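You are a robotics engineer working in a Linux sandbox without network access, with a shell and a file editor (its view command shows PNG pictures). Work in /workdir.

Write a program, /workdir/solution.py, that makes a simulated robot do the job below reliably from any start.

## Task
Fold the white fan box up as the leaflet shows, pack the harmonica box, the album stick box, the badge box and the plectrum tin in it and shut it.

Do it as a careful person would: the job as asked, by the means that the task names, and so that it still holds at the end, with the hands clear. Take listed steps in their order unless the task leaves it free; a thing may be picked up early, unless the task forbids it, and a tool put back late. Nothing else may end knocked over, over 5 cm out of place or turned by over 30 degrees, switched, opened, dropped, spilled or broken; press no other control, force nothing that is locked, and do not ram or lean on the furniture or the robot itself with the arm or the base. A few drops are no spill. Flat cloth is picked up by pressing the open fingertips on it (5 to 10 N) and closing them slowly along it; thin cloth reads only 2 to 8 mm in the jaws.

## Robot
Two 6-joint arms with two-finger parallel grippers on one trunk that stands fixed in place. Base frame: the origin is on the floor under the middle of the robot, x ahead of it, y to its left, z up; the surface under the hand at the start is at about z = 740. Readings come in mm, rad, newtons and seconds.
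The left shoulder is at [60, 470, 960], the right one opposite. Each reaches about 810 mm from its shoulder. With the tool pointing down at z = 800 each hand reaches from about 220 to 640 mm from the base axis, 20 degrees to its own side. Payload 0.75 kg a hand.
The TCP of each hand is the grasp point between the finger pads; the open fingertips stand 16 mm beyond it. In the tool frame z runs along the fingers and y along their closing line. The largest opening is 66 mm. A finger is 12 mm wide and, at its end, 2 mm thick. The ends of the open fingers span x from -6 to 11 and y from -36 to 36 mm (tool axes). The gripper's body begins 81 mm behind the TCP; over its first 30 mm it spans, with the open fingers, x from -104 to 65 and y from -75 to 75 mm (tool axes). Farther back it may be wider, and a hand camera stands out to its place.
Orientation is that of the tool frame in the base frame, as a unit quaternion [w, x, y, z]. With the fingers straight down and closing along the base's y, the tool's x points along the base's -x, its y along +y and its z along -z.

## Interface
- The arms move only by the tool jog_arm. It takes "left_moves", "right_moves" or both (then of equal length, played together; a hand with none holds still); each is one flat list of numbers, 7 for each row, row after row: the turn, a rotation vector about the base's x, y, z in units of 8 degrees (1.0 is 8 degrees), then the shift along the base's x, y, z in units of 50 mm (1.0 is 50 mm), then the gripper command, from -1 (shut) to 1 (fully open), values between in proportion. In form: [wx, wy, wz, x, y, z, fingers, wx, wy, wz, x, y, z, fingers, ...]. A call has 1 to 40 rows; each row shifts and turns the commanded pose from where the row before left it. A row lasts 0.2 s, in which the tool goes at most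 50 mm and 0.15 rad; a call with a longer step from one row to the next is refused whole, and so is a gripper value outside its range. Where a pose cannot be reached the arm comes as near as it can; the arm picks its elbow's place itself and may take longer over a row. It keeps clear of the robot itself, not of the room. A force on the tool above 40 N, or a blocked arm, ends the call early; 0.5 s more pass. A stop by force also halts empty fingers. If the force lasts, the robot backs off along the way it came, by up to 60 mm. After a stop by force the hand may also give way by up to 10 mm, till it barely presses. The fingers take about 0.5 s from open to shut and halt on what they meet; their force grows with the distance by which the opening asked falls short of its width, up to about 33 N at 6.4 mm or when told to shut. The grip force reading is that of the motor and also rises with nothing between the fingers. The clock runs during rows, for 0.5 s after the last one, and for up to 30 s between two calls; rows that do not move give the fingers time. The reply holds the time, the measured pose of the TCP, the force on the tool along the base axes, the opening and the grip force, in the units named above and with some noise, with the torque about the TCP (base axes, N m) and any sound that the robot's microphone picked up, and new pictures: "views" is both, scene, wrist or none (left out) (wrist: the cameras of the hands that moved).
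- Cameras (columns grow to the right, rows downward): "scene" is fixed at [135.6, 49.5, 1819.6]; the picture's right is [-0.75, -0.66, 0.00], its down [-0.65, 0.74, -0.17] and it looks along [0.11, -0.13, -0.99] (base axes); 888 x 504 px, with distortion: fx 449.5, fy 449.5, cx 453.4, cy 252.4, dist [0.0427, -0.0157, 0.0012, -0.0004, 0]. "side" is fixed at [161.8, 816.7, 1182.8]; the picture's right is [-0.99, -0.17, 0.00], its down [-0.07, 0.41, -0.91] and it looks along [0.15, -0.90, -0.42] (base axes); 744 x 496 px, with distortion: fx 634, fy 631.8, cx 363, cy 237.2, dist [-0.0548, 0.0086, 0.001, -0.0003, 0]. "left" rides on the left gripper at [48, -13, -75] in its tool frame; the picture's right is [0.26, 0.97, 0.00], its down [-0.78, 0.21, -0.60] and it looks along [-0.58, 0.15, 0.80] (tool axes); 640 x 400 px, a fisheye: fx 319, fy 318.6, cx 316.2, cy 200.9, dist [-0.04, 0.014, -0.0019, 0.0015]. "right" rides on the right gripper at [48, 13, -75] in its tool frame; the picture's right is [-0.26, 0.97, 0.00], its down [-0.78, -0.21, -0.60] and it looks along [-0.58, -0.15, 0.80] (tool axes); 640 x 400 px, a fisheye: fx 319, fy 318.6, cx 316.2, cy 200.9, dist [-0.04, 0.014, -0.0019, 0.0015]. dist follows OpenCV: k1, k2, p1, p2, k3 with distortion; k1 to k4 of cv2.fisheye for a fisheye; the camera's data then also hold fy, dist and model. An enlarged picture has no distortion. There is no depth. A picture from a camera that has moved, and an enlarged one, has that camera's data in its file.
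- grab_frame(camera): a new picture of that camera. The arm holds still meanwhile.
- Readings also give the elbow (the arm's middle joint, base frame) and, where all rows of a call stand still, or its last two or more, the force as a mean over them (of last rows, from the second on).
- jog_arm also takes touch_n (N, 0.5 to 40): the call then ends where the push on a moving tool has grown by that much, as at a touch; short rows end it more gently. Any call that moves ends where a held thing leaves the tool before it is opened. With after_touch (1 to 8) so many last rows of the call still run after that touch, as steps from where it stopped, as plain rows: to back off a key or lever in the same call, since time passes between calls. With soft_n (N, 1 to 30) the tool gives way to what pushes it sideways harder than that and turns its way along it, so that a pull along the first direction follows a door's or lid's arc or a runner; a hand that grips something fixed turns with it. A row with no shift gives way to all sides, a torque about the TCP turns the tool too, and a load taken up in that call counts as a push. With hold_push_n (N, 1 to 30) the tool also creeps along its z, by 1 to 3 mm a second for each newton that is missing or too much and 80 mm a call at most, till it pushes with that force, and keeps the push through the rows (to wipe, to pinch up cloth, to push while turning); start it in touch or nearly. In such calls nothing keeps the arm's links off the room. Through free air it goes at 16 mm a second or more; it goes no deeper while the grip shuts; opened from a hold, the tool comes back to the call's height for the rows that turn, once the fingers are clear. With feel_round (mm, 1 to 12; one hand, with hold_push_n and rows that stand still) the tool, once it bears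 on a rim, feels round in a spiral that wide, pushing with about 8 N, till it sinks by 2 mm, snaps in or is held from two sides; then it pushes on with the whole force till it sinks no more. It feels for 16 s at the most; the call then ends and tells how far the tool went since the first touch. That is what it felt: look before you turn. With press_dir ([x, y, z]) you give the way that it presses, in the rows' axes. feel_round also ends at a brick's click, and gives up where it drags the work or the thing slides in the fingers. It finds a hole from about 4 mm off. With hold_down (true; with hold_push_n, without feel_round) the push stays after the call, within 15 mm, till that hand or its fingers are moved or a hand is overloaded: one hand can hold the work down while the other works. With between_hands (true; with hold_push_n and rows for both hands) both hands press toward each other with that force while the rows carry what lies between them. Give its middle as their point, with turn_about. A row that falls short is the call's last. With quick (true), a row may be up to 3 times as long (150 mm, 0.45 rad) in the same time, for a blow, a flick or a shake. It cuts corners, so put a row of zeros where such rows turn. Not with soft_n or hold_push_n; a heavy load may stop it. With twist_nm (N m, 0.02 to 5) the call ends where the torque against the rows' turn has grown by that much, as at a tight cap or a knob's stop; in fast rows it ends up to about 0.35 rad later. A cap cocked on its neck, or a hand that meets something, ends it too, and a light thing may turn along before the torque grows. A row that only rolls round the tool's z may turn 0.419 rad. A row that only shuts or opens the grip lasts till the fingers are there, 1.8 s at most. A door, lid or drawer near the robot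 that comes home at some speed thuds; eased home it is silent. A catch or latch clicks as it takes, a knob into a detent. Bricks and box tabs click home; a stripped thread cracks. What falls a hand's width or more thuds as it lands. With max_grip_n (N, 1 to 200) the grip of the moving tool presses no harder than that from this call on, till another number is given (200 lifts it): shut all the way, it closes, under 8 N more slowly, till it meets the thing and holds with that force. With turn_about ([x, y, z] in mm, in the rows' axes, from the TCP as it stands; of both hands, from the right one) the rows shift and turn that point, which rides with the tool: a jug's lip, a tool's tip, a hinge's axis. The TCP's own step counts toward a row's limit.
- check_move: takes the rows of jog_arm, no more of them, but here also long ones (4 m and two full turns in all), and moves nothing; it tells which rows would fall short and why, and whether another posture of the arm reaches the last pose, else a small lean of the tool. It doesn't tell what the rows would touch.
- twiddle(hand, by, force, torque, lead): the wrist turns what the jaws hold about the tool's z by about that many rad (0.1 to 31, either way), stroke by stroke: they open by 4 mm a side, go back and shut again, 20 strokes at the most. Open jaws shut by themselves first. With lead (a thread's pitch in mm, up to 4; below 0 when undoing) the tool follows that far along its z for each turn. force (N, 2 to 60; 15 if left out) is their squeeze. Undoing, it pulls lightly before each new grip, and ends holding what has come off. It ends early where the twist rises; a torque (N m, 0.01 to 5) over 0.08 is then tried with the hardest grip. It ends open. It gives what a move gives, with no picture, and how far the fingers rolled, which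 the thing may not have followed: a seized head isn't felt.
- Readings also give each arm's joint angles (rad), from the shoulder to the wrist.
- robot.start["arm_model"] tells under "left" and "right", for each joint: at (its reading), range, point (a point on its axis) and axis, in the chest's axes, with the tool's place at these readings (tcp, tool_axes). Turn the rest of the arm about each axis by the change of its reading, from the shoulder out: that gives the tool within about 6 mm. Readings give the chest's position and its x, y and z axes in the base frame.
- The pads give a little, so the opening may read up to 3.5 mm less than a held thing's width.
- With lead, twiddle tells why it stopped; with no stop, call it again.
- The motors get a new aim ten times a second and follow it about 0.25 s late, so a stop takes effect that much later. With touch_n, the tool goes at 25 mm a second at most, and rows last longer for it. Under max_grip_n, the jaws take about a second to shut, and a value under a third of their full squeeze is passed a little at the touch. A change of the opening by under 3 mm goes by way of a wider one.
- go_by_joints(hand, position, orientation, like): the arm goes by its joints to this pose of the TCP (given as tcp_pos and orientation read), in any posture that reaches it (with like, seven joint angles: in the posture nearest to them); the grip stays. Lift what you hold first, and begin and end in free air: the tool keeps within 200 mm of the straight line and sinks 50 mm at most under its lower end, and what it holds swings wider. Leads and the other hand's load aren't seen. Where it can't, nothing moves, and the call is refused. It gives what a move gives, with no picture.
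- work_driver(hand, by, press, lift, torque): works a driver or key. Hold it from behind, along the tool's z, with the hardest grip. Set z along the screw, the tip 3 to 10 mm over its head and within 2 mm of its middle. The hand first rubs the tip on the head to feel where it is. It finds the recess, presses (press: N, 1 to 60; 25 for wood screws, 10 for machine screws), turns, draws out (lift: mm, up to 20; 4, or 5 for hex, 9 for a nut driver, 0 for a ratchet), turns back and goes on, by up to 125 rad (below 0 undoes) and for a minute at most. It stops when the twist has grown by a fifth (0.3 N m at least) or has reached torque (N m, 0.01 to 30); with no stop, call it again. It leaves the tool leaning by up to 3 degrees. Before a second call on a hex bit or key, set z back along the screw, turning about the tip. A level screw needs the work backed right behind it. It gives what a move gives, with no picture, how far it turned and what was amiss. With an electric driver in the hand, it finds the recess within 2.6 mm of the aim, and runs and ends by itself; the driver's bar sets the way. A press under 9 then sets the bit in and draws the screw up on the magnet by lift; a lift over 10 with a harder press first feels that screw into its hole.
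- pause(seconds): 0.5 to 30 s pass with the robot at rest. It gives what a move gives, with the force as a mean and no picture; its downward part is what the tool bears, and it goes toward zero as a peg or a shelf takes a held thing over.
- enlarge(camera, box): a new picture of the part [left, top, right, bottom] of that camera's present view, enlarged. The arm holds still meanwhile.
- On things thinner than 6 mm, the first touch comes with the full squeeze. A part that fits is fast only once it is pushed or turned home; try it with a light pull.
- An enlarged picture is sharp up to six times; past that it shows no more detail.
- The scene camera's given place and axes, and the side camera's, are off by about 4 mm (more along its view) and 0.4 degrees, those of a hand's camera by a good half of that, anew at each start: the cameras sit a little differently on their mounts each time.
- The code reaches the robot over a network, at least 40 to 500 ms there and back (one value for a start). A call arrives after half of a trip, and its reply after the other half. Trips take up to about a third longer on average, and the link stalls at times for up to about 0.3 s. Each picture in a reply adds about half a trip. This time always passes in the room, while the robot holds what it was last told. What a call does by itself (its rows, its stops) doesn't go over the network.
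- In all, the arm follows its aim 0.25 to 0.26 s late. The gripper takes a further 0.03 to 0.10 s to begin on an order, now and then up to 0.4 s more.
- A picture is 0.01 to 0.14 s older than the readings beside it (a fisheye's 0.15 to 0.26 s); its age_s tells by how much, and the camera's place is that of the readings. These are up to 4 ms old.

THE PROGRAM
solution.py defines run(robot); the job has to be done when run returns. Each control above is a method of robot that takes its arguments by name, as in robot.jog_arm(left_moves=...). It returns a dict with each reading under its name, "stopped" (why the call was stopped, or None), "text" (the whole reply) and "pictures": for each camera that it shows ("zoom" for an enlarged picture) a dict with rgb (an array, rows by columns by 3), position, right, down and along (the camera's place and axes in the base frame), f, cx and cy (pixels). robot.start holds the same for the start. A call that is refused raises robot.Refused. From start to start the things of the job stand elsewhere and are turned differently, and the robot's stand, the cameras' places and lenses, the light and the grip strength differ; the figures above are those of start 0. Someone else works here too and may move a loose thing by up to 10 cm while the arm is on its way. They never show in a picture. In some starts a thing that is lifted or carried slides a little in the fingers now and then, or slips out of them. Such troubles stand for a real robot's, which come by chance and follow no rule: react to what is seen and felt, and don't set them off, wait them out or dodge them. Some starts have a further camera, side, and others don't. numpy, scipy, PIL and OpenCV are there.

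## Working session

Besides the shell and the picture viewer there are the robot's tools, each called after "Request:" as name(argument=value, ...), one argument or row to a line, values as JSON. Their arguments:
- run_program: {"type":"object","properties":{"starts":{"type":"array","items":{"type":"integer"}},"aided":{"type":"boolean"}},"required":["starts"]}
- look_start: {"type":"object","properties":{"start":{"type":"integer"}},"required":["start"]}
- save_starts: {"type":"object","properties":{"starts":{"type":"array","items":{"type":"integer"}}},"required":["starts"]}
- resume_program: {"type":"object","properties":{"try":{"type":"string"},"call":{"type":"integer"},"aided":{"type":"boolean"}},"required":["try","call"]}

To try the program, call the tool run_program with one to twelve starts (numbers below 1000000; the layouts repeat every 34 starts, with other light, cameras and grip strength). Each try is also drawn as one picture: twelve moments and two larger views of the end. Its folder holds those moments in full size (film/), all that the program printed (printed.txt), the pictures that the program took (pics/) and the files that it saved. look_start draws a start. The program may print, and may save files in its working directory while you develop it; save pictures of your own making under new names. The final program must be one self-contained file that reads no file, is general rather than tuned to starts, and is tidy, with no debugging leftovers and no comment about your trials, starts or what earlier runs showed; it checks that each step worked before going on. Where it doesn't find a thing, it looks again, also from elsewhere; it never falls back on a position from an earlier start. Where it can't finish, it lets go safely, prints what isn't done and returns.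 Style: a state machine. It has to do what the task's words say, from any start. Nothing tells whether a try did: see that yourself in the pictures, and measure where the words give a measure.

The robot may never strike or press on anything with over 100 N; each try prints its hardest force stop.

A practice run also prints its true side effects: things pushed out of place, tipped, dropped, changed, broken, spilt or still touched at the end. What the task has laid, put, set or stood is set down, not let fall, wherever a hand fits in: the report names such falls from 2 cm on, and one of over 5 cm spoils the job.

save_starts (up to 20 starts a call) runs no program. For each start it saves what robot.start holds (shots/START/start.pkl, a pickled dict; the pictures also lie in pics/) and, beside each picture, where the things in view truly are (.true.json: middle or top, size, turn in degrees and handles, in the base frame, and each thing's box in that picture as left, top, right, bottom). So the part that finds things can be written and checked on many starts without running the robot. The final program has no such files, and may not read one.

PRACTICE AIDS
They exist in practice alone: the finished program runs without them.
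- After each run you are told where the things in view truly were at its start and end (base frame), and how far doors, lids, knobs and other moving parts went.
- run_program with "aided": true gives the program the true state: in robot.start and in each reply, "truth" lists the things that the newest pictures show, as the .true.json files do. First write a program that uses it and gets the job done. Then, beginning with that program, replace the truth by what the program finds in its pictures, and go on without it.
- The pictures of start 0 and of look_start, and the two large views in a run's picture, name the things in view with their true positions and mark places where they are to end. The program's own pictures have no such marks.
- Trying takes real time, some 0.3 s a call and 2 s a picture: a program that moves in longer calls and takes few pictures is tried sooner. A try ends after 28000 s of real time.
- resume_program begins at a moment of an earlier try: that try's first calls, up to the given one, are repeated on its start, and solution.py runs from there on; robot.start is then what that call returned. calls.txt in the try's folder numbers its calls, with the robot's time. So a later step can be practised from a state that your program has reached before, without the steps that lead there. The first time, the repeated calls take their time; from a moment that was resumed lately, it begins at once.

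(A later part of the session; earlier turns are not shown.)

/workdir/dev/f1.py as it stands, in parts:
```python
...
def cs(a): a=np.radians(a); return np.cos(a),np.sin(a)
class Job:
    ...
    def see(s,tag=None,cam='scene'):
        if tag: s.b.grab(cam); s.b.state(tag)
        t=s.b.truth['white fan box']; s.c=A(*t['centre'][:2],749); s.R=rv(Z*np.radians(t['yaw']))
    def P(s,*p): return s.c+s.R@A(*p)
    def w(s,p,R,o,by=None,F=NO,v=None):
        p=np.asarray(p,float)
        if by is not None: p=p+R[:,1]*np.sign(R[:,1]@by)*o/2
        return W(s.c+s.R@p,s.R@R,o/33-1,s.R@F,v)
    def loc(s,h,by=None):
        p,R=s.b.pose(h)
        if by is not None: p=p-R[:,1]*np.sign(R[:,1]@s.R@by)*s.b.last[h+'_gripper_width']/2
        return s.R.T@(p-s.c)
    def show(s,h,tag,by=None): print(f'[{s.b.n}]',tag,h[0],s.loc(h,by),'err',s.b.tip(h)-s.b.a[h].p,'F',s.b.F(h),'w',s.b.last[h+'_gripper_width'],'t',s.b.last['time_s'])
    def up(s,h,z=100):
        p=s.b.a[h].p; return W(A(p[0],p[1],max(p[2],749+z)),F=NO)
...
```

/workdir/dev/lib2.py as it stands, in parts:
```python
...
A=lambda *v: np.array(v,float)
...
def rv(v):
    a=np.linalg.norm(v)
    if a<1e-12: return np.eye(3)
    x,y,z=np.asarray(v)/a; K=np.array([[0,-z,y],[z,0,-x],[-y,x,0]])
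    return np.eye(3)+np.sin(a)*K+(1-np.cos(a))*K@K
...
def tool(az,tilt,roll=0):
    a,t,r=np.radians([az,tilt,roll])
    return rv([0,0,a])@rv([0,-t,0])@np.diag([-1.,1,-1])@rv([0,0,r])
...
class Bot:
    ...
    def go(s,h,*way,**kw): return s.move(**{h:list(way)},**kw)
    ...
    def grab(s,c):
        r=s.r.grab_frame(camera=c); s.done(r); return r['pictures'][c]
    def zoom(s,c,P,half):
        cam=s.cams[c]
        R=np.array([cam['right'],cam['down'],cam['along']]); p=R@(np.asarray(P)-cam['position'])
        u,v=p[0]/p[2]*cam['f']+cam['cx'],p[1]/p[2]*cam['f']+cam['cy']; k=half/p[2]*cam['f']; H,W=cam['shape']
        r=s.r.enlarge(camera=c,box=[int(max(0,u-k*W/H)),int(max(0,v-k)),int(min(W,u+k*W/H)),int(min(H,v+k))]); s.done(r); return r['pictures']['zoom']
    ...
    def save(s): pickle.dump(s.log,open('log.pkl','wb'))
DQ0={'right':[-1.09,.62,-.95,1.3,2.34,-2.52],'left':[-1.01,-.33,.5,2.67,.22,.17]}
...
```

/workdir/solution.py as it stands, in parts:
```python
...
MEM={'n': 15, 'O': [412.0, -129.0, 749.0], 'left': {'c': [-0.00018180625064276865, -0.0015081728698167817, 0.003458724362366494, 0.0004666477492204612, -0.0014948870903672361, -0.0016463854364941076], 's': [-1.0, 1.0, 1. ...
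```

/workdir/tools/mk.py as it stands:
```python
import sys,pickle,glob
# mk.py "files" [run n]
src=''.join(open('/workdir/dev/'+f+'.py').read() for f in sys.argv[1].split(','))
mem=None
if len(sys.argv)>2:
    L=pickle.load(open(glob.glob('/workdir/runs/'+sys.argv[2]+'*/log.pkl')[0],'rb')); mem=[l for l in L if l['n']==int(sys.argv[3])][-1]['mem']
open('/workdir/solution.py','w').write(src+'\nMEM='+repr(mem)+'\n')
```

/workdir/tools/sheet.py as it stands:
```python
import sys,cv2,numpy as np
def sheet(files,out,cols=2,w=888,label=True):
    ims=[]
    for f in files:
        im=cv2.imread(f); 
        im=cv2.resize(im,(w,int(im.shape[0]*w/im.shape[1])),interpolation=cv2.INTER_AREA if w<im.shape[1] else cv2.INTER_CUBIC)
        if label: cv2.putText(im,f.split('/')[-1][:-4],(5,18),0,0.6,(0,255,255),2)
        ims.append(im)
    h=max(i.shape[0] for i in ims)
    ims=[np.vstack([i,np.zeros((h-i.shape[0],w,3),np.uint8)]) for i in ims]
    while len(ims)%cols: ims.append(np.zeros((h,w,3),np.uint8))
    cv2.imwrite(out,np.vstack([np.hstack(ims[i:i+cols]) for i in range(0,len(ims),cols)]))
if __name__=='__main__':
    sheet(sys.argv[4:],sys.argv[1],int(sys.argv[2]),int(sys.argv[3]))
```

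Request:
resume_program(
  try="018_start0",
  call=15,
  aided=true,
)

```text
start 0: the program ran to its end; ended at 41 s after 12 calls; force stops 0; side effects: fan box is still touched; picture: runs/020_start0/film.png
truly, at the start (base frame, mm): white fan box middle [412.0, -129.0, 750.0], turned 0.0 degrees; harmonica box middle [359.0, 318.0, 760.0], turned 108.0 degrees; white fan box inside top [412.0, -127.0, 752.0], turned 0.0 degrees; album stick box middle [311.0, -363.0, 758.0], turned -176.0 degrees; badge box middle [394.0, -443.0, 758.0], turned -158.0 degrees; plectrum tin middle [282.0, 212.0, 758.0], turned -55.0 degrees; white fan box left lid wing middle [308.0, 64.0, 750.0], turned to 0.0 degrees (shut 90.0, open 0.0); white fan box lid middle [412.0, 61.0, 750.0], turned to 0.0 degrees (shut 90.0, open 0.0); white fan box left back ear middle [298.0, -32.0, 750.0], turned to 0.0 degrees (shut 90.0, open 0.0); white fan box back wall middle [412.0, -31.0, 750.0], turned to -0.0 degrees (shut 90.0, open 0.0); packing project board middle [397.0, -70.0, 744.0], turned -90.0 degrees; white fan box lid flap middle [412.0, 148.0, 750.0], turned to 0.0 degrees (shut 90.0, open 0.0); white fan box left side middle [297.0, -129.0, 750.0], turned to 0.0 degrees (shut 90.0, open 0.0); white fan box right lid wing middle [516.0, 64.0, 750.0], turned to 0.0 degrees (shut 90.0, open 0.0); white fan box right back ear middle [526.0, -32.0, 750.0], turned to 0.0 degrees (shut 90.0, open 0.0); white fan box right side middle [527.0, -129.0, 750.0], turned to 0.0 degrees (shut 90.0, open 0.0)
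truly, at the end (base frame, mm): white fan box middle [405.0, -126.0, 750.0], turned 2.0 degrees; harmonica box middle [359.0, 318.0, 760.0], turned 108.0 degrees; white fan box inside top [405.0, -124.0, 752.0], turned 2.0 degrees; album stick box middle [311.0, -363.0, 758.0], turned -176.0 degrees; badge box middle [394.0, -443.0, 758.0], turned -158.0 degrees; plectrum tin middle [282.0, 212.0, 758.0], turned -55.0 degrees; packing project board middle [397.0, -70.0, 744.0], turned -90.0 degrees; white fan box back wall middle [403.0, -28.0, 751.0], turned to 0.3 degrees (shut 90.0, open 0.0); white fan box left front ear middle [293.0, -226.0, 751.0], turned to 0.0 degrees (shut 90.0, open 0.0); white fan box left side middle [291.0, -129.0, 751.0], turned to 1.1 degrees (shut 90.0, open 0.0); white fan box front wall middle [408.0, -223.0, 751.0], turned to 0.2 degrees (shut 90.0, open 0.0); white fan box left back ear middle [288.0, -32.0, 751.0], turned to 0.1 degrees (shut 90.0, open 0.0); white fan box wall top middle [409.0, -252.0, 751.0], turned to 0.0 degrees (shut 90.0, open 0.0); white fan box right side middle [520.0, -122.0, 750.0], turned to 0.1 degrees (shut 90.0, open 0.0); white fan box right back ear middle [517.0, -26.0, 751.0], turned to 0.1 degrees (shut 90.0, open 0.0); white fan box inner wall middle [409.0, -280.0, 751.0], turned to 0.0 degrees (shut 90.0, open 0.0)
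truly, parts that move: white fan box left lid wing turns from 90 (shut) to 0 (open) degrees: 0 at the start, 0 to 0 on the way, 0 at the end; white fan box lid turns from 90 (shut) to 0 (open) degrees: 0 at the start, -0.2 to 0 on the way, -0.2 at the end; white fan box left back ear turns from 90 (shut) to 0 (open) degrees: 0 at the start, 0 to 0.1 on the way, 0.1 at the end; white fan box back wall turns from 90 (shut) to 0 (open) degrees: -0 at the start, -0 to 0.3 on the way, 0.3 at the end; white fan box lid flap turns from 90 (shut) to 0 (open) degrees: 0 at the start, 0 to 0 on the way, 0 at the end; white fan box left side turns from 90 (shut) to 0 (open) degrees: 0 at the start, 0 to 1.1 on the way, 1.1 at the end; white fan box right lid wing turns from 90 (shut) to 0 (open) degrees: 0 at the start, 0 to 0 on the way, 0 at the end; white fan box right back ear turns from 90 (shut) to 0 (open) degrees: 0 at the start, 0 to 0.1 on the way, 0.1 at the end
[16] edge r [-140.8  -43.2    2. ] err [-0.5 -1.9  0.7] F [-11.8  -5.5   1.7] w 65.9 t 28.7
[17] hold l [-1.2 36.1  8.1] err [2.8 3.1 2.1] F [ 0.9 -1.  29.1] w 0.1 t 29.9
[18] unload r [-137.7  -43.8    2.4] err [ 3.1 -0.4  0.4] F [-12.2  -4.8  -2. ] w 65.9 t 31.0
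[18]  box [-8.  3.  1.] 1.0 0 {'ls': 1}
[19] 5 r [-115.2  -42.9   13.2] err [24.3 -1.5  7.8] F [ 0.   0.2 -2.3] w 65.9 t 32.2
     1.1 [405.0, -126.0, 750.0]
[20] 9 r [-114.6  -42.3   15.4] err [24.4 -0.7  6.6] F [ 0.5  0.6 -1.7] w 65.9 t 33.4
     1.1 [405.0, -126.0, 750.0]
[22] 13 r [-114.4  -42.8   19.4] err [24.  -1.2  6.9] F [ 0.1 -0.3 -1.3] w 65.9 t 35.0
     1.1 [405.0, -126.0, 750.0]
[23] 17 r [-114.2  -43.6   21.4] err [23.3 -2.   5.6] F [ 0.2 -0.7 -1.9] w 65.9 t 36.1
     1.1 [405.0, -126.0, 750.0]
[25] 22 r [-114.4  -43.4   25.3] err [21.6 -1.7  5.3] F [ 0.4  0.4 -1.2] w 65.9 t 37.7
     1.1 [405.0, -126.0, 750.0]
[26] 28 r [-115.   -44.9   28.6] err [18.7 -2.8  3.5] F [ 0.   0.2 -2.3] w 65.9 t 39.1
     1.1 [405.0, -126.0, 750.0]
[27] 35 r [-113.9  -45.7   33.8] err [16.5 -3.7  3.3] F [-0.7  0.1 -1.2] w 65.9 t 40.6
     1.1 [405.0, -126.0, 750.0]
```

```bash
cd /workdir; cat > dev/e12.py <<'E'
def run(robot):
    b=Bot(robot,DQ0,MEM); b.grab('scene'); j=Job(b); h='right'; d=X
    R=rv(np.cross(d,Z)*np.radians(4))@tool(90,14); p0=j.loc(h,d); j.show(h,'edge',d)
    zz=lambda: b.zoom('side',j.P(-135,-43,8),35)
    zz()
    b.go(h,j.w(p0,R,66,d,d*3.5)); j.show(h,'unload',d); zz()
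    for a in(5,9,13,17,22,28,35):
        c,n=cs(a); b.go(h,j.w(p0+51*(d*(1-c)+Z*n)+d*.5,R,66,d,3*(d*c-Z*n)+Z*1.5,2.5)); j.show(h,a,d); zz(); print('    ',b.truth['left side']['now'],b.truth['white fan box']['centre'])
    b.save()
E
python3 tools/mk.py lib2,f1,e12 018 15
```

```text
(no output)
```

Request:
resume_program(
  try="018_start0",
  call=15,
  aided=true,
)

```text
start 0: the program ran to its end; ended at 41 s after 18 calls; force stops 0; side effects: fan box is still touched; picture: runs/021_start0/film.png
truly, at the start (base frame, mm): white fan box middle [412.0, -129.0, 750.0], turned 0.0 degrees; harmonica box middle [359.0, 318.0, 760.0], turned 108.0 degrees; white fan box inside top [412.0, -127.0, 752.0], turned 0.0 degrees; album stick box middle [311.0, -363.0, 758.0], turned -176.0 degrees; badge box middle [394.0, -443.0, 758.0], turned -158.0 degrees; plectrum tin middle [282.0, 212.0, 758.0], turned -55.0 degrees; white fan box left lid wing middle [308.0, 64.0, 750.0], turned to 0.0 degrees (shut 90.0, open 0.0); white fan box lid middle [412.0, 61.0, 750.0], turned to 0.0 degrees (shut 90.0, open 0.0); white fan box left back ear middle [298.0, -32.0, 750.0], turned to 0.0 degrees (shut 90.0, open 0.0); white fan box back wall middle [412.0, -31.0, 750.0], turned to -0.0 degrees (shut 90.0, open 0.0); packing project board middle [397.0, -70.0, 744.0], turned -90.0 degrees; white fan box lid flap middle [412.0, 148.0, 750.0], turned to 0.0 degrees (shut 90.0, open 0.0); white fan box left side middle [297.0, -129.0, 750.0], turned to 0.0 degrees (shut 90.0, open 0.0); white fan box right lid wing middle [516.0, 64.0, 750.0], turned to 0.0 degrees (shut 90.0, open 0.0); white fan box right back ear middle [526.0, -32.0, 750.0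], turned to 0.0 degrees (shut 90.0, open 0.0); white fan box right side middle [527.0, -129.0, 750.0], turned to 0.0 degrees (shut 90.0, open 0.0)
truly, at the end (base frame, mm): white fan box middle [403.0, -127.0, 750.0], turned 1.0 degrees; harmonica box middle [359.0, 318.0, 760.0], turned 108.0 degrees; white fan box inside top [403.0, -125.0, 752.0], turned 1.0 degrees; album stick box middle [311.0, -363.0, 758.0], turned -176.0 degrees; badge box middle [394.0, -443.0, 758.0], turned -158.0 degrees; plectrum tin middle [282.0, 212.0, 758.0], turned -55.0 degrees; packing project board middle [397.0, -70.0, 744.0], turned -90.0 degrees; white fan box back wall middle [402.0, -29.0, 750.0], turned to 0.2 degrees (shut 90.0, open 0.0); white fan box left side middle [289.0, -128.0, 751.0], turned to 1.4 degrees (shut 90.0, open 0.0); white fan box left front ear middle [290.0, -226.0, 751.0], turned to 0.0 degrees (shut 90.0, open 0.0); white fan box front wall middle [405.0, -224.0, 751.0], turned to 0.1 degrees (shut 90.0, open 0.0); white fan box left back ear middle [288.0, -31.0, 751.0], turned to 0.1 degrees (shut 90.0, open 0.0); white fan box right side middle [518.0, -125.0, 750.0], turned to 0.1 degrees (shut 90.0, open 0.0); white fan box wall top middle [405.0, -253.0, 751.0], turned to 0.0 degrees (shut 90.0, open 0.0); white fan box right back ear middle [516.0, -28.0, 751.0], turned to 0.1 degrees (shut 90.0, open 0.0); white fan box lid middle [401.0, 63.0, 751.0], turned to -0.2 degrees (shut 90.0, open 0.0)
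truly, parts that move: white fan box left lid wing turns from 90 (shut) to 0 (open) degrees: 0 at the start, 0 to 0 on the way, 0 at the end; white fan box lid turns from 90 (shut) to 0 (open) degrees: 0 at the start, -0.2 to 0 on the way, -0.2 at the end; white fan box left back ear turns from 90 (shut) to 0 (open) degrees: 0 at the start, 0 to 0.1 on the way, 0.1 at the end; white fan box back wall turns from 90 (shut) to 0 (open) degrees: -0 at the start, -0 to 0.2 on the way, 0.2 at the end; white fan box lid flap turns from 90 (shut) to 0 (open) degrees: 0 at the start, 0 to 0 on the way, 0 at the end; white fan box left side turns from 90 (shut) to 0 (open) degrees: 0 at the start, 0 to 3.6 on the way, 1.4 at the end; white fan box right lid wing turns from 90 (shut) to 0 (open) degrees: 0 at the start, 0 to 0 on the way, 0 at the end; white fan box right back ear turns from 90 (shut) to 0 (open) degrees: 0 at the start, 0 to 0.1 on the way, 0.1 at the end
[16] edge r [-140.8  -43.2    2. ] err [-0.5 -1.9  0.7] F [-11.8  -5.5   1.7] w 65.9 t 28.7
[18] unload r [-139.1  -43.6    1.9] err [ 1.7 -0.5  0. ] F [-0.8  1.7 -2.1] w 65.9 t 30.4
[20] 5 r [-138.7  -44.     5.5] err [ 1.3 -1.  -1. ] F [-3.  -1.3 -4.2] w 65.9 t 31.8
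     3.6 [403.0, -127.0, 750.0]
[22] 9 r [-133.5  -40.4   12.4] err [6.2 2.6 2.8] F [-0.5  0.  -2. ] w 65.9 t 33.2
     1.4 [403.0, -127.0, 750.0]
[24] 13 r [-131.4  -41.3   16.5] err [7.5 1.4 3.3] F [-1.  -0.4 -2. ] w 65.9 t 34.6
     1.4 [403.0, -127.0, 750.0]
[26] 17 r [-131.2  -41.2   19.1] err [6.8 1.5 2.3] F [-0.4  0.7 -2. ] w 65.9 t 36.0
     1.4 [403.0, -127.0, 750.0]
[28] 22 r [-129.7  -41.5   23.5] err [6.8 1.3 2.6] F [ 0.2  0.  -2. ] w 65.9 t 37.4
     1.4 [403.0, -127.0, 750.0]
[30] 28 r [-128.1  -41.8   27.6] err [6.2 1.1 1.9] F [-0.2  0.7 -1.8] w 65.9 t 38.9
     1.4 [403.0, -127.0, 750.0]
[32] 35 r [-124.3  -42.7   33. ] err [6.7 0.  1.9] F [ 0.   1.1 -2.7] w 65.9 t 40.9
     1.4 [403.0, -127.0, 750.0]
```

```bash
cd /workdir; python3 tools/sheet.py /tmp/s.png 3 660 $(ls runs/021_start0/pics/*zoom.png | tail -9 | head -6)
```

```text
(no output)
```

View /tmp/s.png

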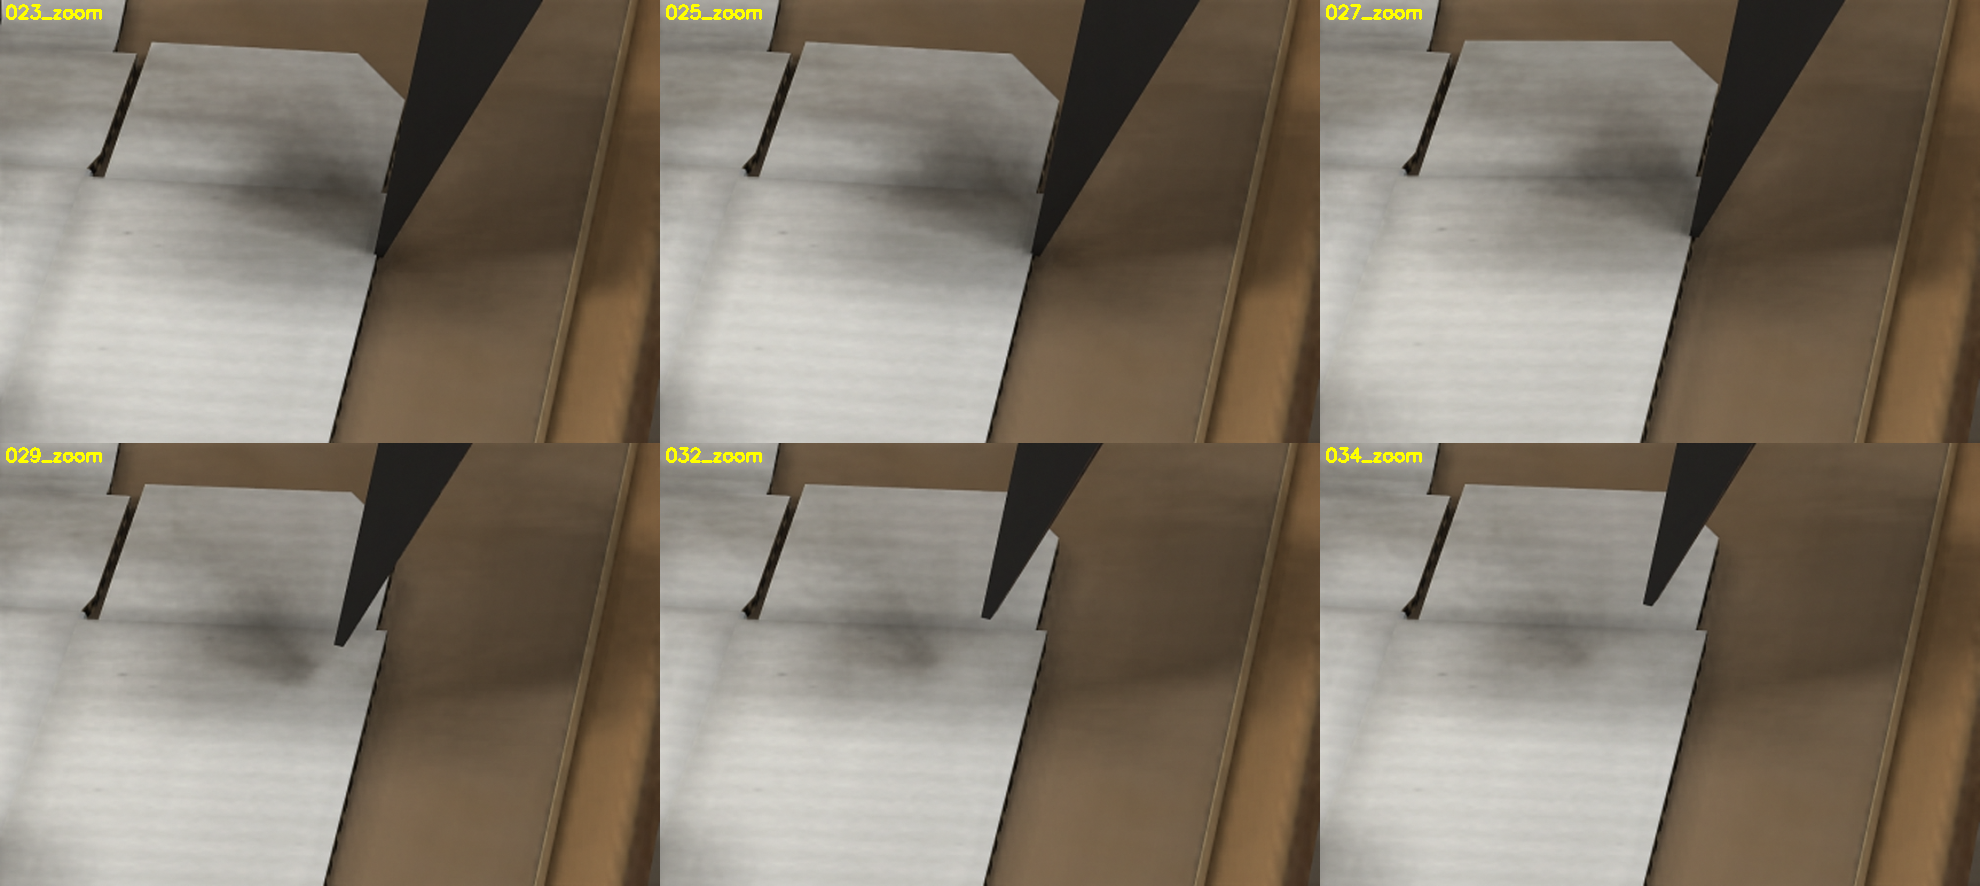

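```bash
cd /workdir
cat > dev/e13.py <<'E'
def run(robot):
    b=Bot(robot,DQ0,MEM); b.grab('scene'); j=Job(b); h='right'
    def attempt(sx,yt,lean,N,top,key):
        d=-sx*X; R=rv(np.cross(d,Z)*np.radians(lean))@tool(90,yt); e=A(sx*139.4,-40,5*abs(R[2,0]))
        b.go(h,j.w(e-d*8+Z*12,R,66,d),j.w(e-d*8+Z*6,R,66,d,v=25),learn=.7)
        b.go(h,j.w(e-d*8,R,66,d,v=5),j.w(e-d*8,R,66,d,-8*Z),j.w(e-d*8,R,66,d,4*d-8*Z),j.w(e+d,R,66,d,4*d-8*Z,4),j.w(e+d,R,66,d,d*10-8*Z),views='scene'); p0=j.loc(h,d); a0=b.truth[key]['now']
        way=[j.w(p0,R,66,d,d*N)]
        for a in np.linspace(0,top,int(top/4)+1)[1:]:
            c,n=cs(a); way.append(j.w(p0+51*(d*(1-c)+Z*n)+d,R,66,d,N*d+Z*2,4))
        b.go(h,*way,views='scene'); j.see(); a=b.truth[key]['now']; j.show(h,f'sx {sx} yt {yt} lean {lean} N {N} top {top}: {a0} -> {a}',d)
        p=j.loc(h,d); b.go(h,j.w(p,R,66,d),j.w(A(sx*148,-40,p[2]),R,66,d,v=6))
        return a>15
    for sx,key in((1,'right side'),(-1,'left side')):
        b.go(h,j.up(h,70),j.w((sx*148,-40,70),tool(90,14),66,-sx*X))
        for yt,lean,N in((14,6,7),(14,14,7),(0,4,7),(0,14,7),(0,24,7)):
            attempt(sx,yt,4,6,6,key)
            if attempt(sx,yt,lean,N,28,key): break
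    b.save()
E
python3 tools/mk.py lib2,f1,e13 018 6
```

```text
(no output)
```

Request:
resume_program(
  try="018_start0",
  call=6,
  aided=true,
)

```text
start 0: the program ran to its end; ended at 74 s after 35 calls; force stops 0; side effects: fan box is still touched; picture: runs/022_start0/film.png
truly, at the start (base frame, mm): white fan box middle [412.0, -129.0, 750.0], turned 0.0 degrees; harmonica box middle [359.0, 318.0, 760.0], turned 108.0 degrees; white fan box inside top [412.0, -127.0, 752.0], turned 0.0 degrees; album stick box middle [311.0, -363.0, 758.0], turned -176.0 degrees; badge box middle [394.0, -443.0, 758.0], turned -158.0 degrees; plectrum tin middle [282.0, 212.0, 758.0], turned -55.0 degrees; white fan box left lid wing middle [308.0, 64.0, 750.0], turned to 0.0 degrees (shut 90.0, open 0.0); white fan box lid middle [412.0, 61.0, 750.0], turned to 0.0 degrees (shut 90.0, open 0.0); white fan box left back ear middle [298.0, -32.0, 750.0], turned to 0.0 degrees (shut 90.0, open 0.0); white fan box back wall middle [412.0, -31.0, 750.0], turned to -0.0 degrees (shut 90.0, open 0.0); packing project board middle [397.0, -70.0, 744.0], turned -90.0 degrees; white fan box lid flap middle [412.0, 148.0, 750.0], turned to 0.0 degrees (shut 90.0, open 0.0); white fan box left side middle [297.0, -129.0, 750.0], turned to 0.0 degrees (shut 90.0, open 0.0); white fan box right lid wing middle [516.0, 64.0, 750.0], turned to 0.0 degrees (shut 90.0, open 0.0); white fan box right back ear middle [526.0, -32.0, 750.0], turned to 0.0 degrees (shut 90.0, open 0.0); white fan box right side middle [527.0, -129.0, 750.0], turned to 0.0 degrees (shut 90.0, open 0.0)
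truly, at the end (base frame, mm): white fan box middle [404.0, -127.0, 750.0], turned 1.0 degrees; harmonica box middle [359.0, 318.0, 760.0], turned 108.0 degrees; white fan box inside top [404.0, -125.0, 752.0], turned 1.0 degrees; album stick box middle [311.0, -363.0, 758.0], turned -176.0 degrees; badge box middle [394.0, -443.0, 758.0], turned -158.0 degrees; plectrum tin middle [282.0, 212.0, 758.0], turned -55.0 degrees; packing project board middle [397.0, -70.0, 744.0], turned -90.0 degrees; white fan box back wall middle [402.0, -29.0, 751.0], turned to 0.3 degrees (shut 90.0, open 0.0); white fan box left side middle [290.0, -129.0, 754.0], turned to 7.3 degrees (shut 90.0, open 0.0); white fan box left front ear middle [292.0, -227.0, 754.0], turned to 0.0 degrees (shut 90.0, open 0.0); white fan box left back ear middle [288.0, -32.0, 754.0], turned to 0.3 degrees (shut 90.0, open 0.0); white fan box right side middle [519.0, -124.0, 754.0], turned to 7.7 degrees (shut 90.0, open 0.0); white fan box right back ear middle [517.0, -28.0, 754.0], turned to 0.2 degrees (shut 90.0, open 0.0); white fan box front wall middle [406.0, -224.0, 751.0], turned to 0.1 degrees (shut 90.0, open 0.0); white fan box lid middle [401.0, 63.0, 751.0], turned to -0.3 degrees (shut 90.0, open 0.0); white fan box wall top middle [407.0, -253.0, 751.0], turned to 0.0 degrees (shut 90.0, open 0.0)
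truly, parts that move: white fan box left lid wing turns from 90 (shut) to 0 (open) degrees: 0 at the start, 0 to 0 on the way, 0 at the end; white fan box lid turns from 90 (shut) to 0 (open) degrees: 0 at the start, -0.3 to 0 on the way, -0.3 at the end; white fan box left back ear turns from 90 (shut) to 0 (open) degrees: 0 at the start, 0 to 0.3 on the way, 0.3 at the end; white fan box back wall turns from 90 (shut) to 0 (open) degrees: -0 at the start, -0 to 0.3 on the way, 0.3 at the end; white fan box lid flap turns from 90 (shut) to 0 (open) degrees: 0 at the start, 0 to 0 on the way, 0 at the end; white fan box left side turns from 90 (shut) to 0 (open) degrees: 0 at the start, 0 to 26.2 on the way, 7.3 at the end; white fan box right lid wing turns from 90 (shut) to 0 (open) degrees: 0 at the start, 0 to 0 on the way, 0 at the end; white fan box right back ear turns from 90 (shut) to 0 (open) degrees: 0 at the start, 0 to 0.2 on the way, 0.2 at the end
[11] sx 1 yt 14 lean 4 N 6 top 6: 0.0 -> 5.6 r [138.1 -41.    6.2] err [ 0.6 -0.8 -0.2] F [10.4  2.1 -2.9] w 65.9 t 18.6
[15] sx 1 yt 14 lean 6 N 7 top 28: 0.6 -> 0.1 r [117.8 -30.3  21.5] err [-13.3   9.   -2.8] F [ 2.6  1.6 -1.5] w 65.9 t 26.0
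[19] sx 1 yt 14 lean 4 N 6 top 6: 0.0 -> 6.3 r [138.5 -38.    6.8] err [0.8 0.  0.6] F [ 9.1  2.3 -3.3] w 65.9 t 33.4
[23] sx 1 yt 14 lean 14 N 7 top 28: 0.7 -> 26.9 r [133.6 -40.9  24.1] err [ 0.8 -1.8 -0.9] F [10.   1.7 -2.9] w 65.9 t 41.0
[28] sx -1 yt 14 lean 4 N 6 top 6: 0.0 -> 4.4 r [-140.6  -41.     5.8] err [-0.5 -0.2 -1.4] F [-6.6 -2.2 -3.1] w 65.9 t 50.4
[32] sx -1 yt 14 lean 6 N 7 top 28: 1.0 -> 0.1 r [-121.   -35.    30.1] err [13.3  1.2  4.7] F [-0.2  0.3 -1.7] w 65.9 t 57.9
[36] sx -1 yt 14 lean 4 N 6 top 6: 0.0 -> 3.8 r [-140.3  -42.1    5.3] err [-1.  -0.1 -1.9] F [-6.8 -2.6 -4.7] w 65.9 t 65.0
[40] sx -1 yt 14 lean 14 N 7 top 28: 1.4 -> 26.2 r [-135.4  -37.7   24.3] err [-0.3 -0.1 -2.1] F [-6.2 -2.4 -2.6] w 65.9 t 72.6
```

```bash
cd /workdir
cat > dev/e13.py <<'E'
def run(robot):
    b=Bot(robot,DQ0,MEM); b.grab('scene'); j=Job(b); h='right'
    def attempt(sx,yt,lean,N,top,key):
        d=-sx*X; R=rv(np.cross(d,Z)*np.radians(lean))@tool(90,yt); e=A(sx*139.4,-40,5*abs(R[2,0]))
        b.go(h,j.w(e+d*12+Z*14,R,66,d),j.w(e+d*12+Z*3,R,66,d,v=6),j.w(e+d*12+Z*3,R,66,d,-3*Z),j.w(e+d*12+Z*10,R,66,d),j.w(e-d*8+Z*12,R,66,d),j.w(e-d*8+Z*6,R,66,d,v=25),learn=.7)
        b.go(h,j.w(e-d*8,R,66,d,v=5),j.w(e-d*8,R,66,d,-8*Z),j.w(e-d*8,R,66,d,4*d-8*Z),j.w(e+d,R,66,d,4*d-8*Z,4),j.w(e+d,R,66,d,d*10-8*Z)); p0=j.loc(h,d)
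        way=[j.w(p0,R,66,d,d*N)]
        for a in np.linspace(0,top,int(top/4)+1)[1:]:
            c,n=cs(a); way.append(j.w(p0+51*(d*(1-c)+Z*n)+d,R,66,d,N*d+Z*2,4))
        b.go(h,*way,views='scene'); j.see(); a=b.truth[key]['now']; j.show(h,f'sx {sx} yt {yt} lean {lean} N {N} z0 {p0[2]-e[2]:.1f} -> {a}',d)
        p=j.loc(h,d); b.go(h,j.w(p,R,66,d),j.w(A(sx*146,-40,p[2]),R,66,d,v=6))
    for sx,key in((-1,'left side'),(1,'right side')):
        b.go(h,j.up(h,70),j.w((sx*148,-40,70),tool(90,14),66,-sx*X))
        for yt,lean,N in((14,10,7),(14,14,7),(14,18,7),(14,14,5),(14,14,9),(0,14,7),(25,14,7)):
            attempt(sx,yt,lean,N if sx<0 else N-2,16,key)
    b.save()
E
python3 tools/mk.py lib2,f1,e13 018 6
```

```text
(no output)
```

Request:
resume_program(
  try="018_start0",
  call=6,
  aided=true,
)

```text
start 0: the program ran to its end; ended at 130 s after 59 calls; force stops 0; side effects: fan box is still touched; picture: runs/023_start0/film.png
truly, at the start (base frame, mm): white fan box middle [412.0, -129.0, 750.0], turned 0.0 degrees; harmonica box middle [359.0, 318.0, 760.0], turned 108.0 degrees; white fan box inside top [412.0, -127.0, 752.0], turned 0.0 degrees; album stick box middle [311.0, -363.0, 758.0], turned -176.0 degrees; badge box middle [394.0, -443.0, 758.0], turned -158.0 degrees; plectrum tin middle [282.0, 212.0, 758.0], turned -55.0 degrees; white fan box left lid wing middle [308.0, 64.0, 750.0], turned to 0.0 degrees (shut 90.0, open 0.0); white fan box lid middle [412.0, 61.0, 750.0], turned to 0.0 degrees (shut 90.0, open 0.0); white fan box left back ear middle [298.0, -32.0, 750.0], turned to 0.0 degrees (shut 90.0, open 0.0); white fan box back wall middle [412.0, -31.0, 750.0], turned to -0.0 degrees (shut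 90.0, open 0.0); packing project board middle [397.0, -70.0, 744.0], turned -90.0 degrees; white fan box lid flap middle [412.0, 148.0, 750.0], turned to 0.0 degrees (shut 90.0, open 0.0); white fan box left side middle [297.0, -129.0, 750.0], turned to 0.0 degrees (shut 90.0, open 0.0); white fan box right lid wing middle [516.0, 64.0, 750.0], turned to 0.0 degrees (shut 90.0, open 0.0); white fan box right back ear middle [526.0, -32.0, 750.0], turned to 0.0 degrees (shut 90.0, open 0.0); white fan box right side middle [527.0, -129.0, 750.0], turned to 0.0 degrees (shut 90.0, open 0.0)
truly, at the end (base frame, mm): white fan box middle [405.0, -126.0, 750.0], turned 3.0 degrees; harmonica box middle [358.0, 317.0, 760.0], turned 107.0 degrees; white fan box inside top [405.0, -125.0, 752.0], turned 3.0 degrees; album stick box middle [307.0, -364.0, 758.0], turned -176.0 degrees; badge box middle [389.0, -444.0, 758.0], turned -158.0 degrees; plectrum tin middle [281.0, 212.0, 758.0], turned -55.0 degrees; packing project board middle [394.0, -71.0, 744.0], turned -90.0 degrees; white fan box right side middle [520.0, -120.0, 750.0], turned to 0.1 degrees (shut 90.0, open 0.0); white fan box back wall middle [400.0, -29.0, 750.0], turned to 0.2 degrees (shut 90.0, open 0.0); white fan box right front ear middle [525.0, -217.0, 751.0], turned to 0.1 degrees (shut 90.0, open 0.0); white fan box left side middle [291.0, -133.0, 751.0], turned to 0.1 degrees (shut 90.0, open 0.0); white fan box left back ear middle [285.0, -36.0, 751.0], turned to 0.3 degrees (shut 90.0, open 0.0); white fan box right back ear middle [514.0, -23.0, 751.0], turned to 0.3 degrees (shut 90.0, open 0.0); white fan box front wall middle [411.0, -223.0, 751.0], turned to 0.1 degrees (shut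 90.0, open 0.0); white fan box lid middle [394.0, 63.0, 751.0], turned to -0.2 degrees (shut 90.0, open 0.0); white fan box wall top middle [412.0, -252.0, 751.0], turned to 0.0 degrees (shut 90.0, open 0.0)
truly, parts that move: white fan box left lid wing turns from 90 (shut) to 0 (open) degrees: 0 at the start, 0 to 0 on the way, 0 at the end; white fan box lid turns from 90 (shut) to 0 (open) degrees: 0 at the start, -0.2 to 0 on the way, -0.2 at the end; white fan box left back ear turns from 90 (shut) to 0 (open) degrees: 0 at the start, 0 to 0.3 on the way, 0.3 at the end; white fan box back wall turns from 90 (shut) to 0 (open) degrees: -0 at the start, -0 to 0.2 on the way, 0.2 at the end; white fan box lid flap turns from 90 (shut) to 0 (open) degrees: 0 at the start, 0 to 0 on the way, 0 at the end; white fan box left side turns from 90 (shut) to 0 (open) degrees: 0 at the start, 0 to 1.4 on the way, 0.1 at the end; white fan box right lid wing turns from 90 (shut) to 0 (open) degrees: 0 at the start, 0 to 0 on the way, 0 at the end; white fan box right back ear turns from 90 (shut) to 0 (open) degrees: 0 at the start, 0 to 0.3 on the way, 0.3 at the end
] err [12.7  2.9  5.8] F [-0.3  0.1 -2.2] w 65.9 t 28.2
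   18 ["right hand out of reach, approached as far as the arm can: row 3 (row 3: the arm would meet the robot's body; short by 9.0 mm and 0.017 rad)"]
   19 ["right hand out of reach, approached as far as the arm can: row 1 (row 1: the arm would meet the robot's body; short by 13.0 mm and 0.017 rad)"]
[19] sx -1 yt 14 lean 18 N 7 z0 1.6 -> 0.1 r [-148.7  -40.9    2.7] err [ -3.1   0.1 -14.4] F [-0.3 -2.5  6.1] w 65.5 t 34.3
   20 ["right hand out of reach, approached as far as the arm can: row 1 (row 1: the arm would meet the robot's body; short by 38.0 mm and 0.052 rad)"]
[23] sx -1 yt 14 lean 14 N 5 z0 1.3 -> 1.4 r [-132.7  -37.    20.7] err [5.6 0.  4.4] F [ 0.6  0.5 -2.3] w 65.9 t 41.8
[27] sx -1 yt 14 lean 14 N 9 z0 1.6 -> 0.1 r [-124.   -38.9   23.9] err [15.5 -0.8  7.8] F [-0.8 -0.1 -2.5] w 65.9 t 49.7
[31] sx -1 yt 0 lean 14 N 7 z0 0.1 -> 1.1 r [-127.4  -41.2   19.6] err [11.   0.5  6. ] F [ 0.3  1.  -2.1] w 65.9 t 58.5
[35] sx -1 yt 25 lean 14 N 7 z0 2.9 -> 0.1 r [-123.7  -35.8   24.9] err [14.3 -1.1  6.7] F [ 1.4  0.1 -1.2] w 65.9 t 67.6
[40] sx 1 yt 14 lean 10 N 5 z0 -6.2 -> 0.1 r [138.1 -42.7   7.7] err [-7.7  3.  -0.9] F [ 5.3  2.5 -1.2] w 65.9 t 78.5
[44] sx 1 yt 14 lean 14 N 5 z0 -0.1 -> 0.1 r [127.7 -32.8  15.1] err [-7.7  7.4  0.5] F [ 4.5  2.4 -2.3] w 65.9 t 86.2
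[48] sx 1 yt 14 lean 18 N 5 z0 -0.0 -> 0.3 r [129.  -30.9  15.3] err [-6.2  7.9  0.6] F [ 5.6  2.8 -2. ] w 65.9 t 94.5
[52] sx 1 yt 14 lean 14 N 3 z0 -0.0 -> 0.2 r [131.8 -31.9  14.9] err [-3.7  6.   0. ] F [ 3.6  2.1 -1.6] w 65.9 t 102.9
[56] sx 1 yt 14 lean 14 N 7 z0 -0.1 -> 0.1 r [124.9 -23.8  13.6] err [-11.6  13.2  -0.7] F [ 4.5  3.5 -2.1] w 65.9 t 110.8
  IK right [111.3 -30.9  20. ] 17.1 [ 0.5  1.2  0.4  0.1  1.7 -1.1]
  IK right [111.3 -30.9  14. ] 20.7 [ 0.5  1.2  0.4  0.1  1.7 -1.1]
  IK right [111.3 -30.9  11. ] 22.7 [ 0.5  1.2  0.4  0.1  1.7 -1.1]
  IK right [111.3 -30.9   8. ] 24.7 [ 0.5  1.2  0.4  0.1  1.7 -1.1]
  IK right [111.3 -30.9   8. ] 24.7 [ 0.5  1.2  0.4  0.1  1.7 -1.1]
  IK right [111.3 -30.9   8. ] 24.7 [ 0.5  1.2  0.4  0.1  1.7 -1.1]
  IK right [108.3 -31.1   8. ] 5.7 [ 0.5  1.2  0.5  0.1  1.7 -1.1]
[60] sx 1 yt 0 lean 14 N 5 z0 1.4 -> 0.1 r [124.  -18.5  16.8] err [-7.6 11.3  1.6] F [ 5.3  3.2 -1.5] w 65.9 t 119.6
  IK right [109.9 -31.   24.8] 3.7 [ 0.5  1.2  0.4  0.1  1.7 -1.1]
[64] sx 1 yt 25 lean 14 N 5 z0 -5.5 -> 0.1 r [140.3 -33.1   9.5] err [-7.2  8.6 -0.6] F [ 5.3  1.6 -2.6] w 65.9 t 128.8
```

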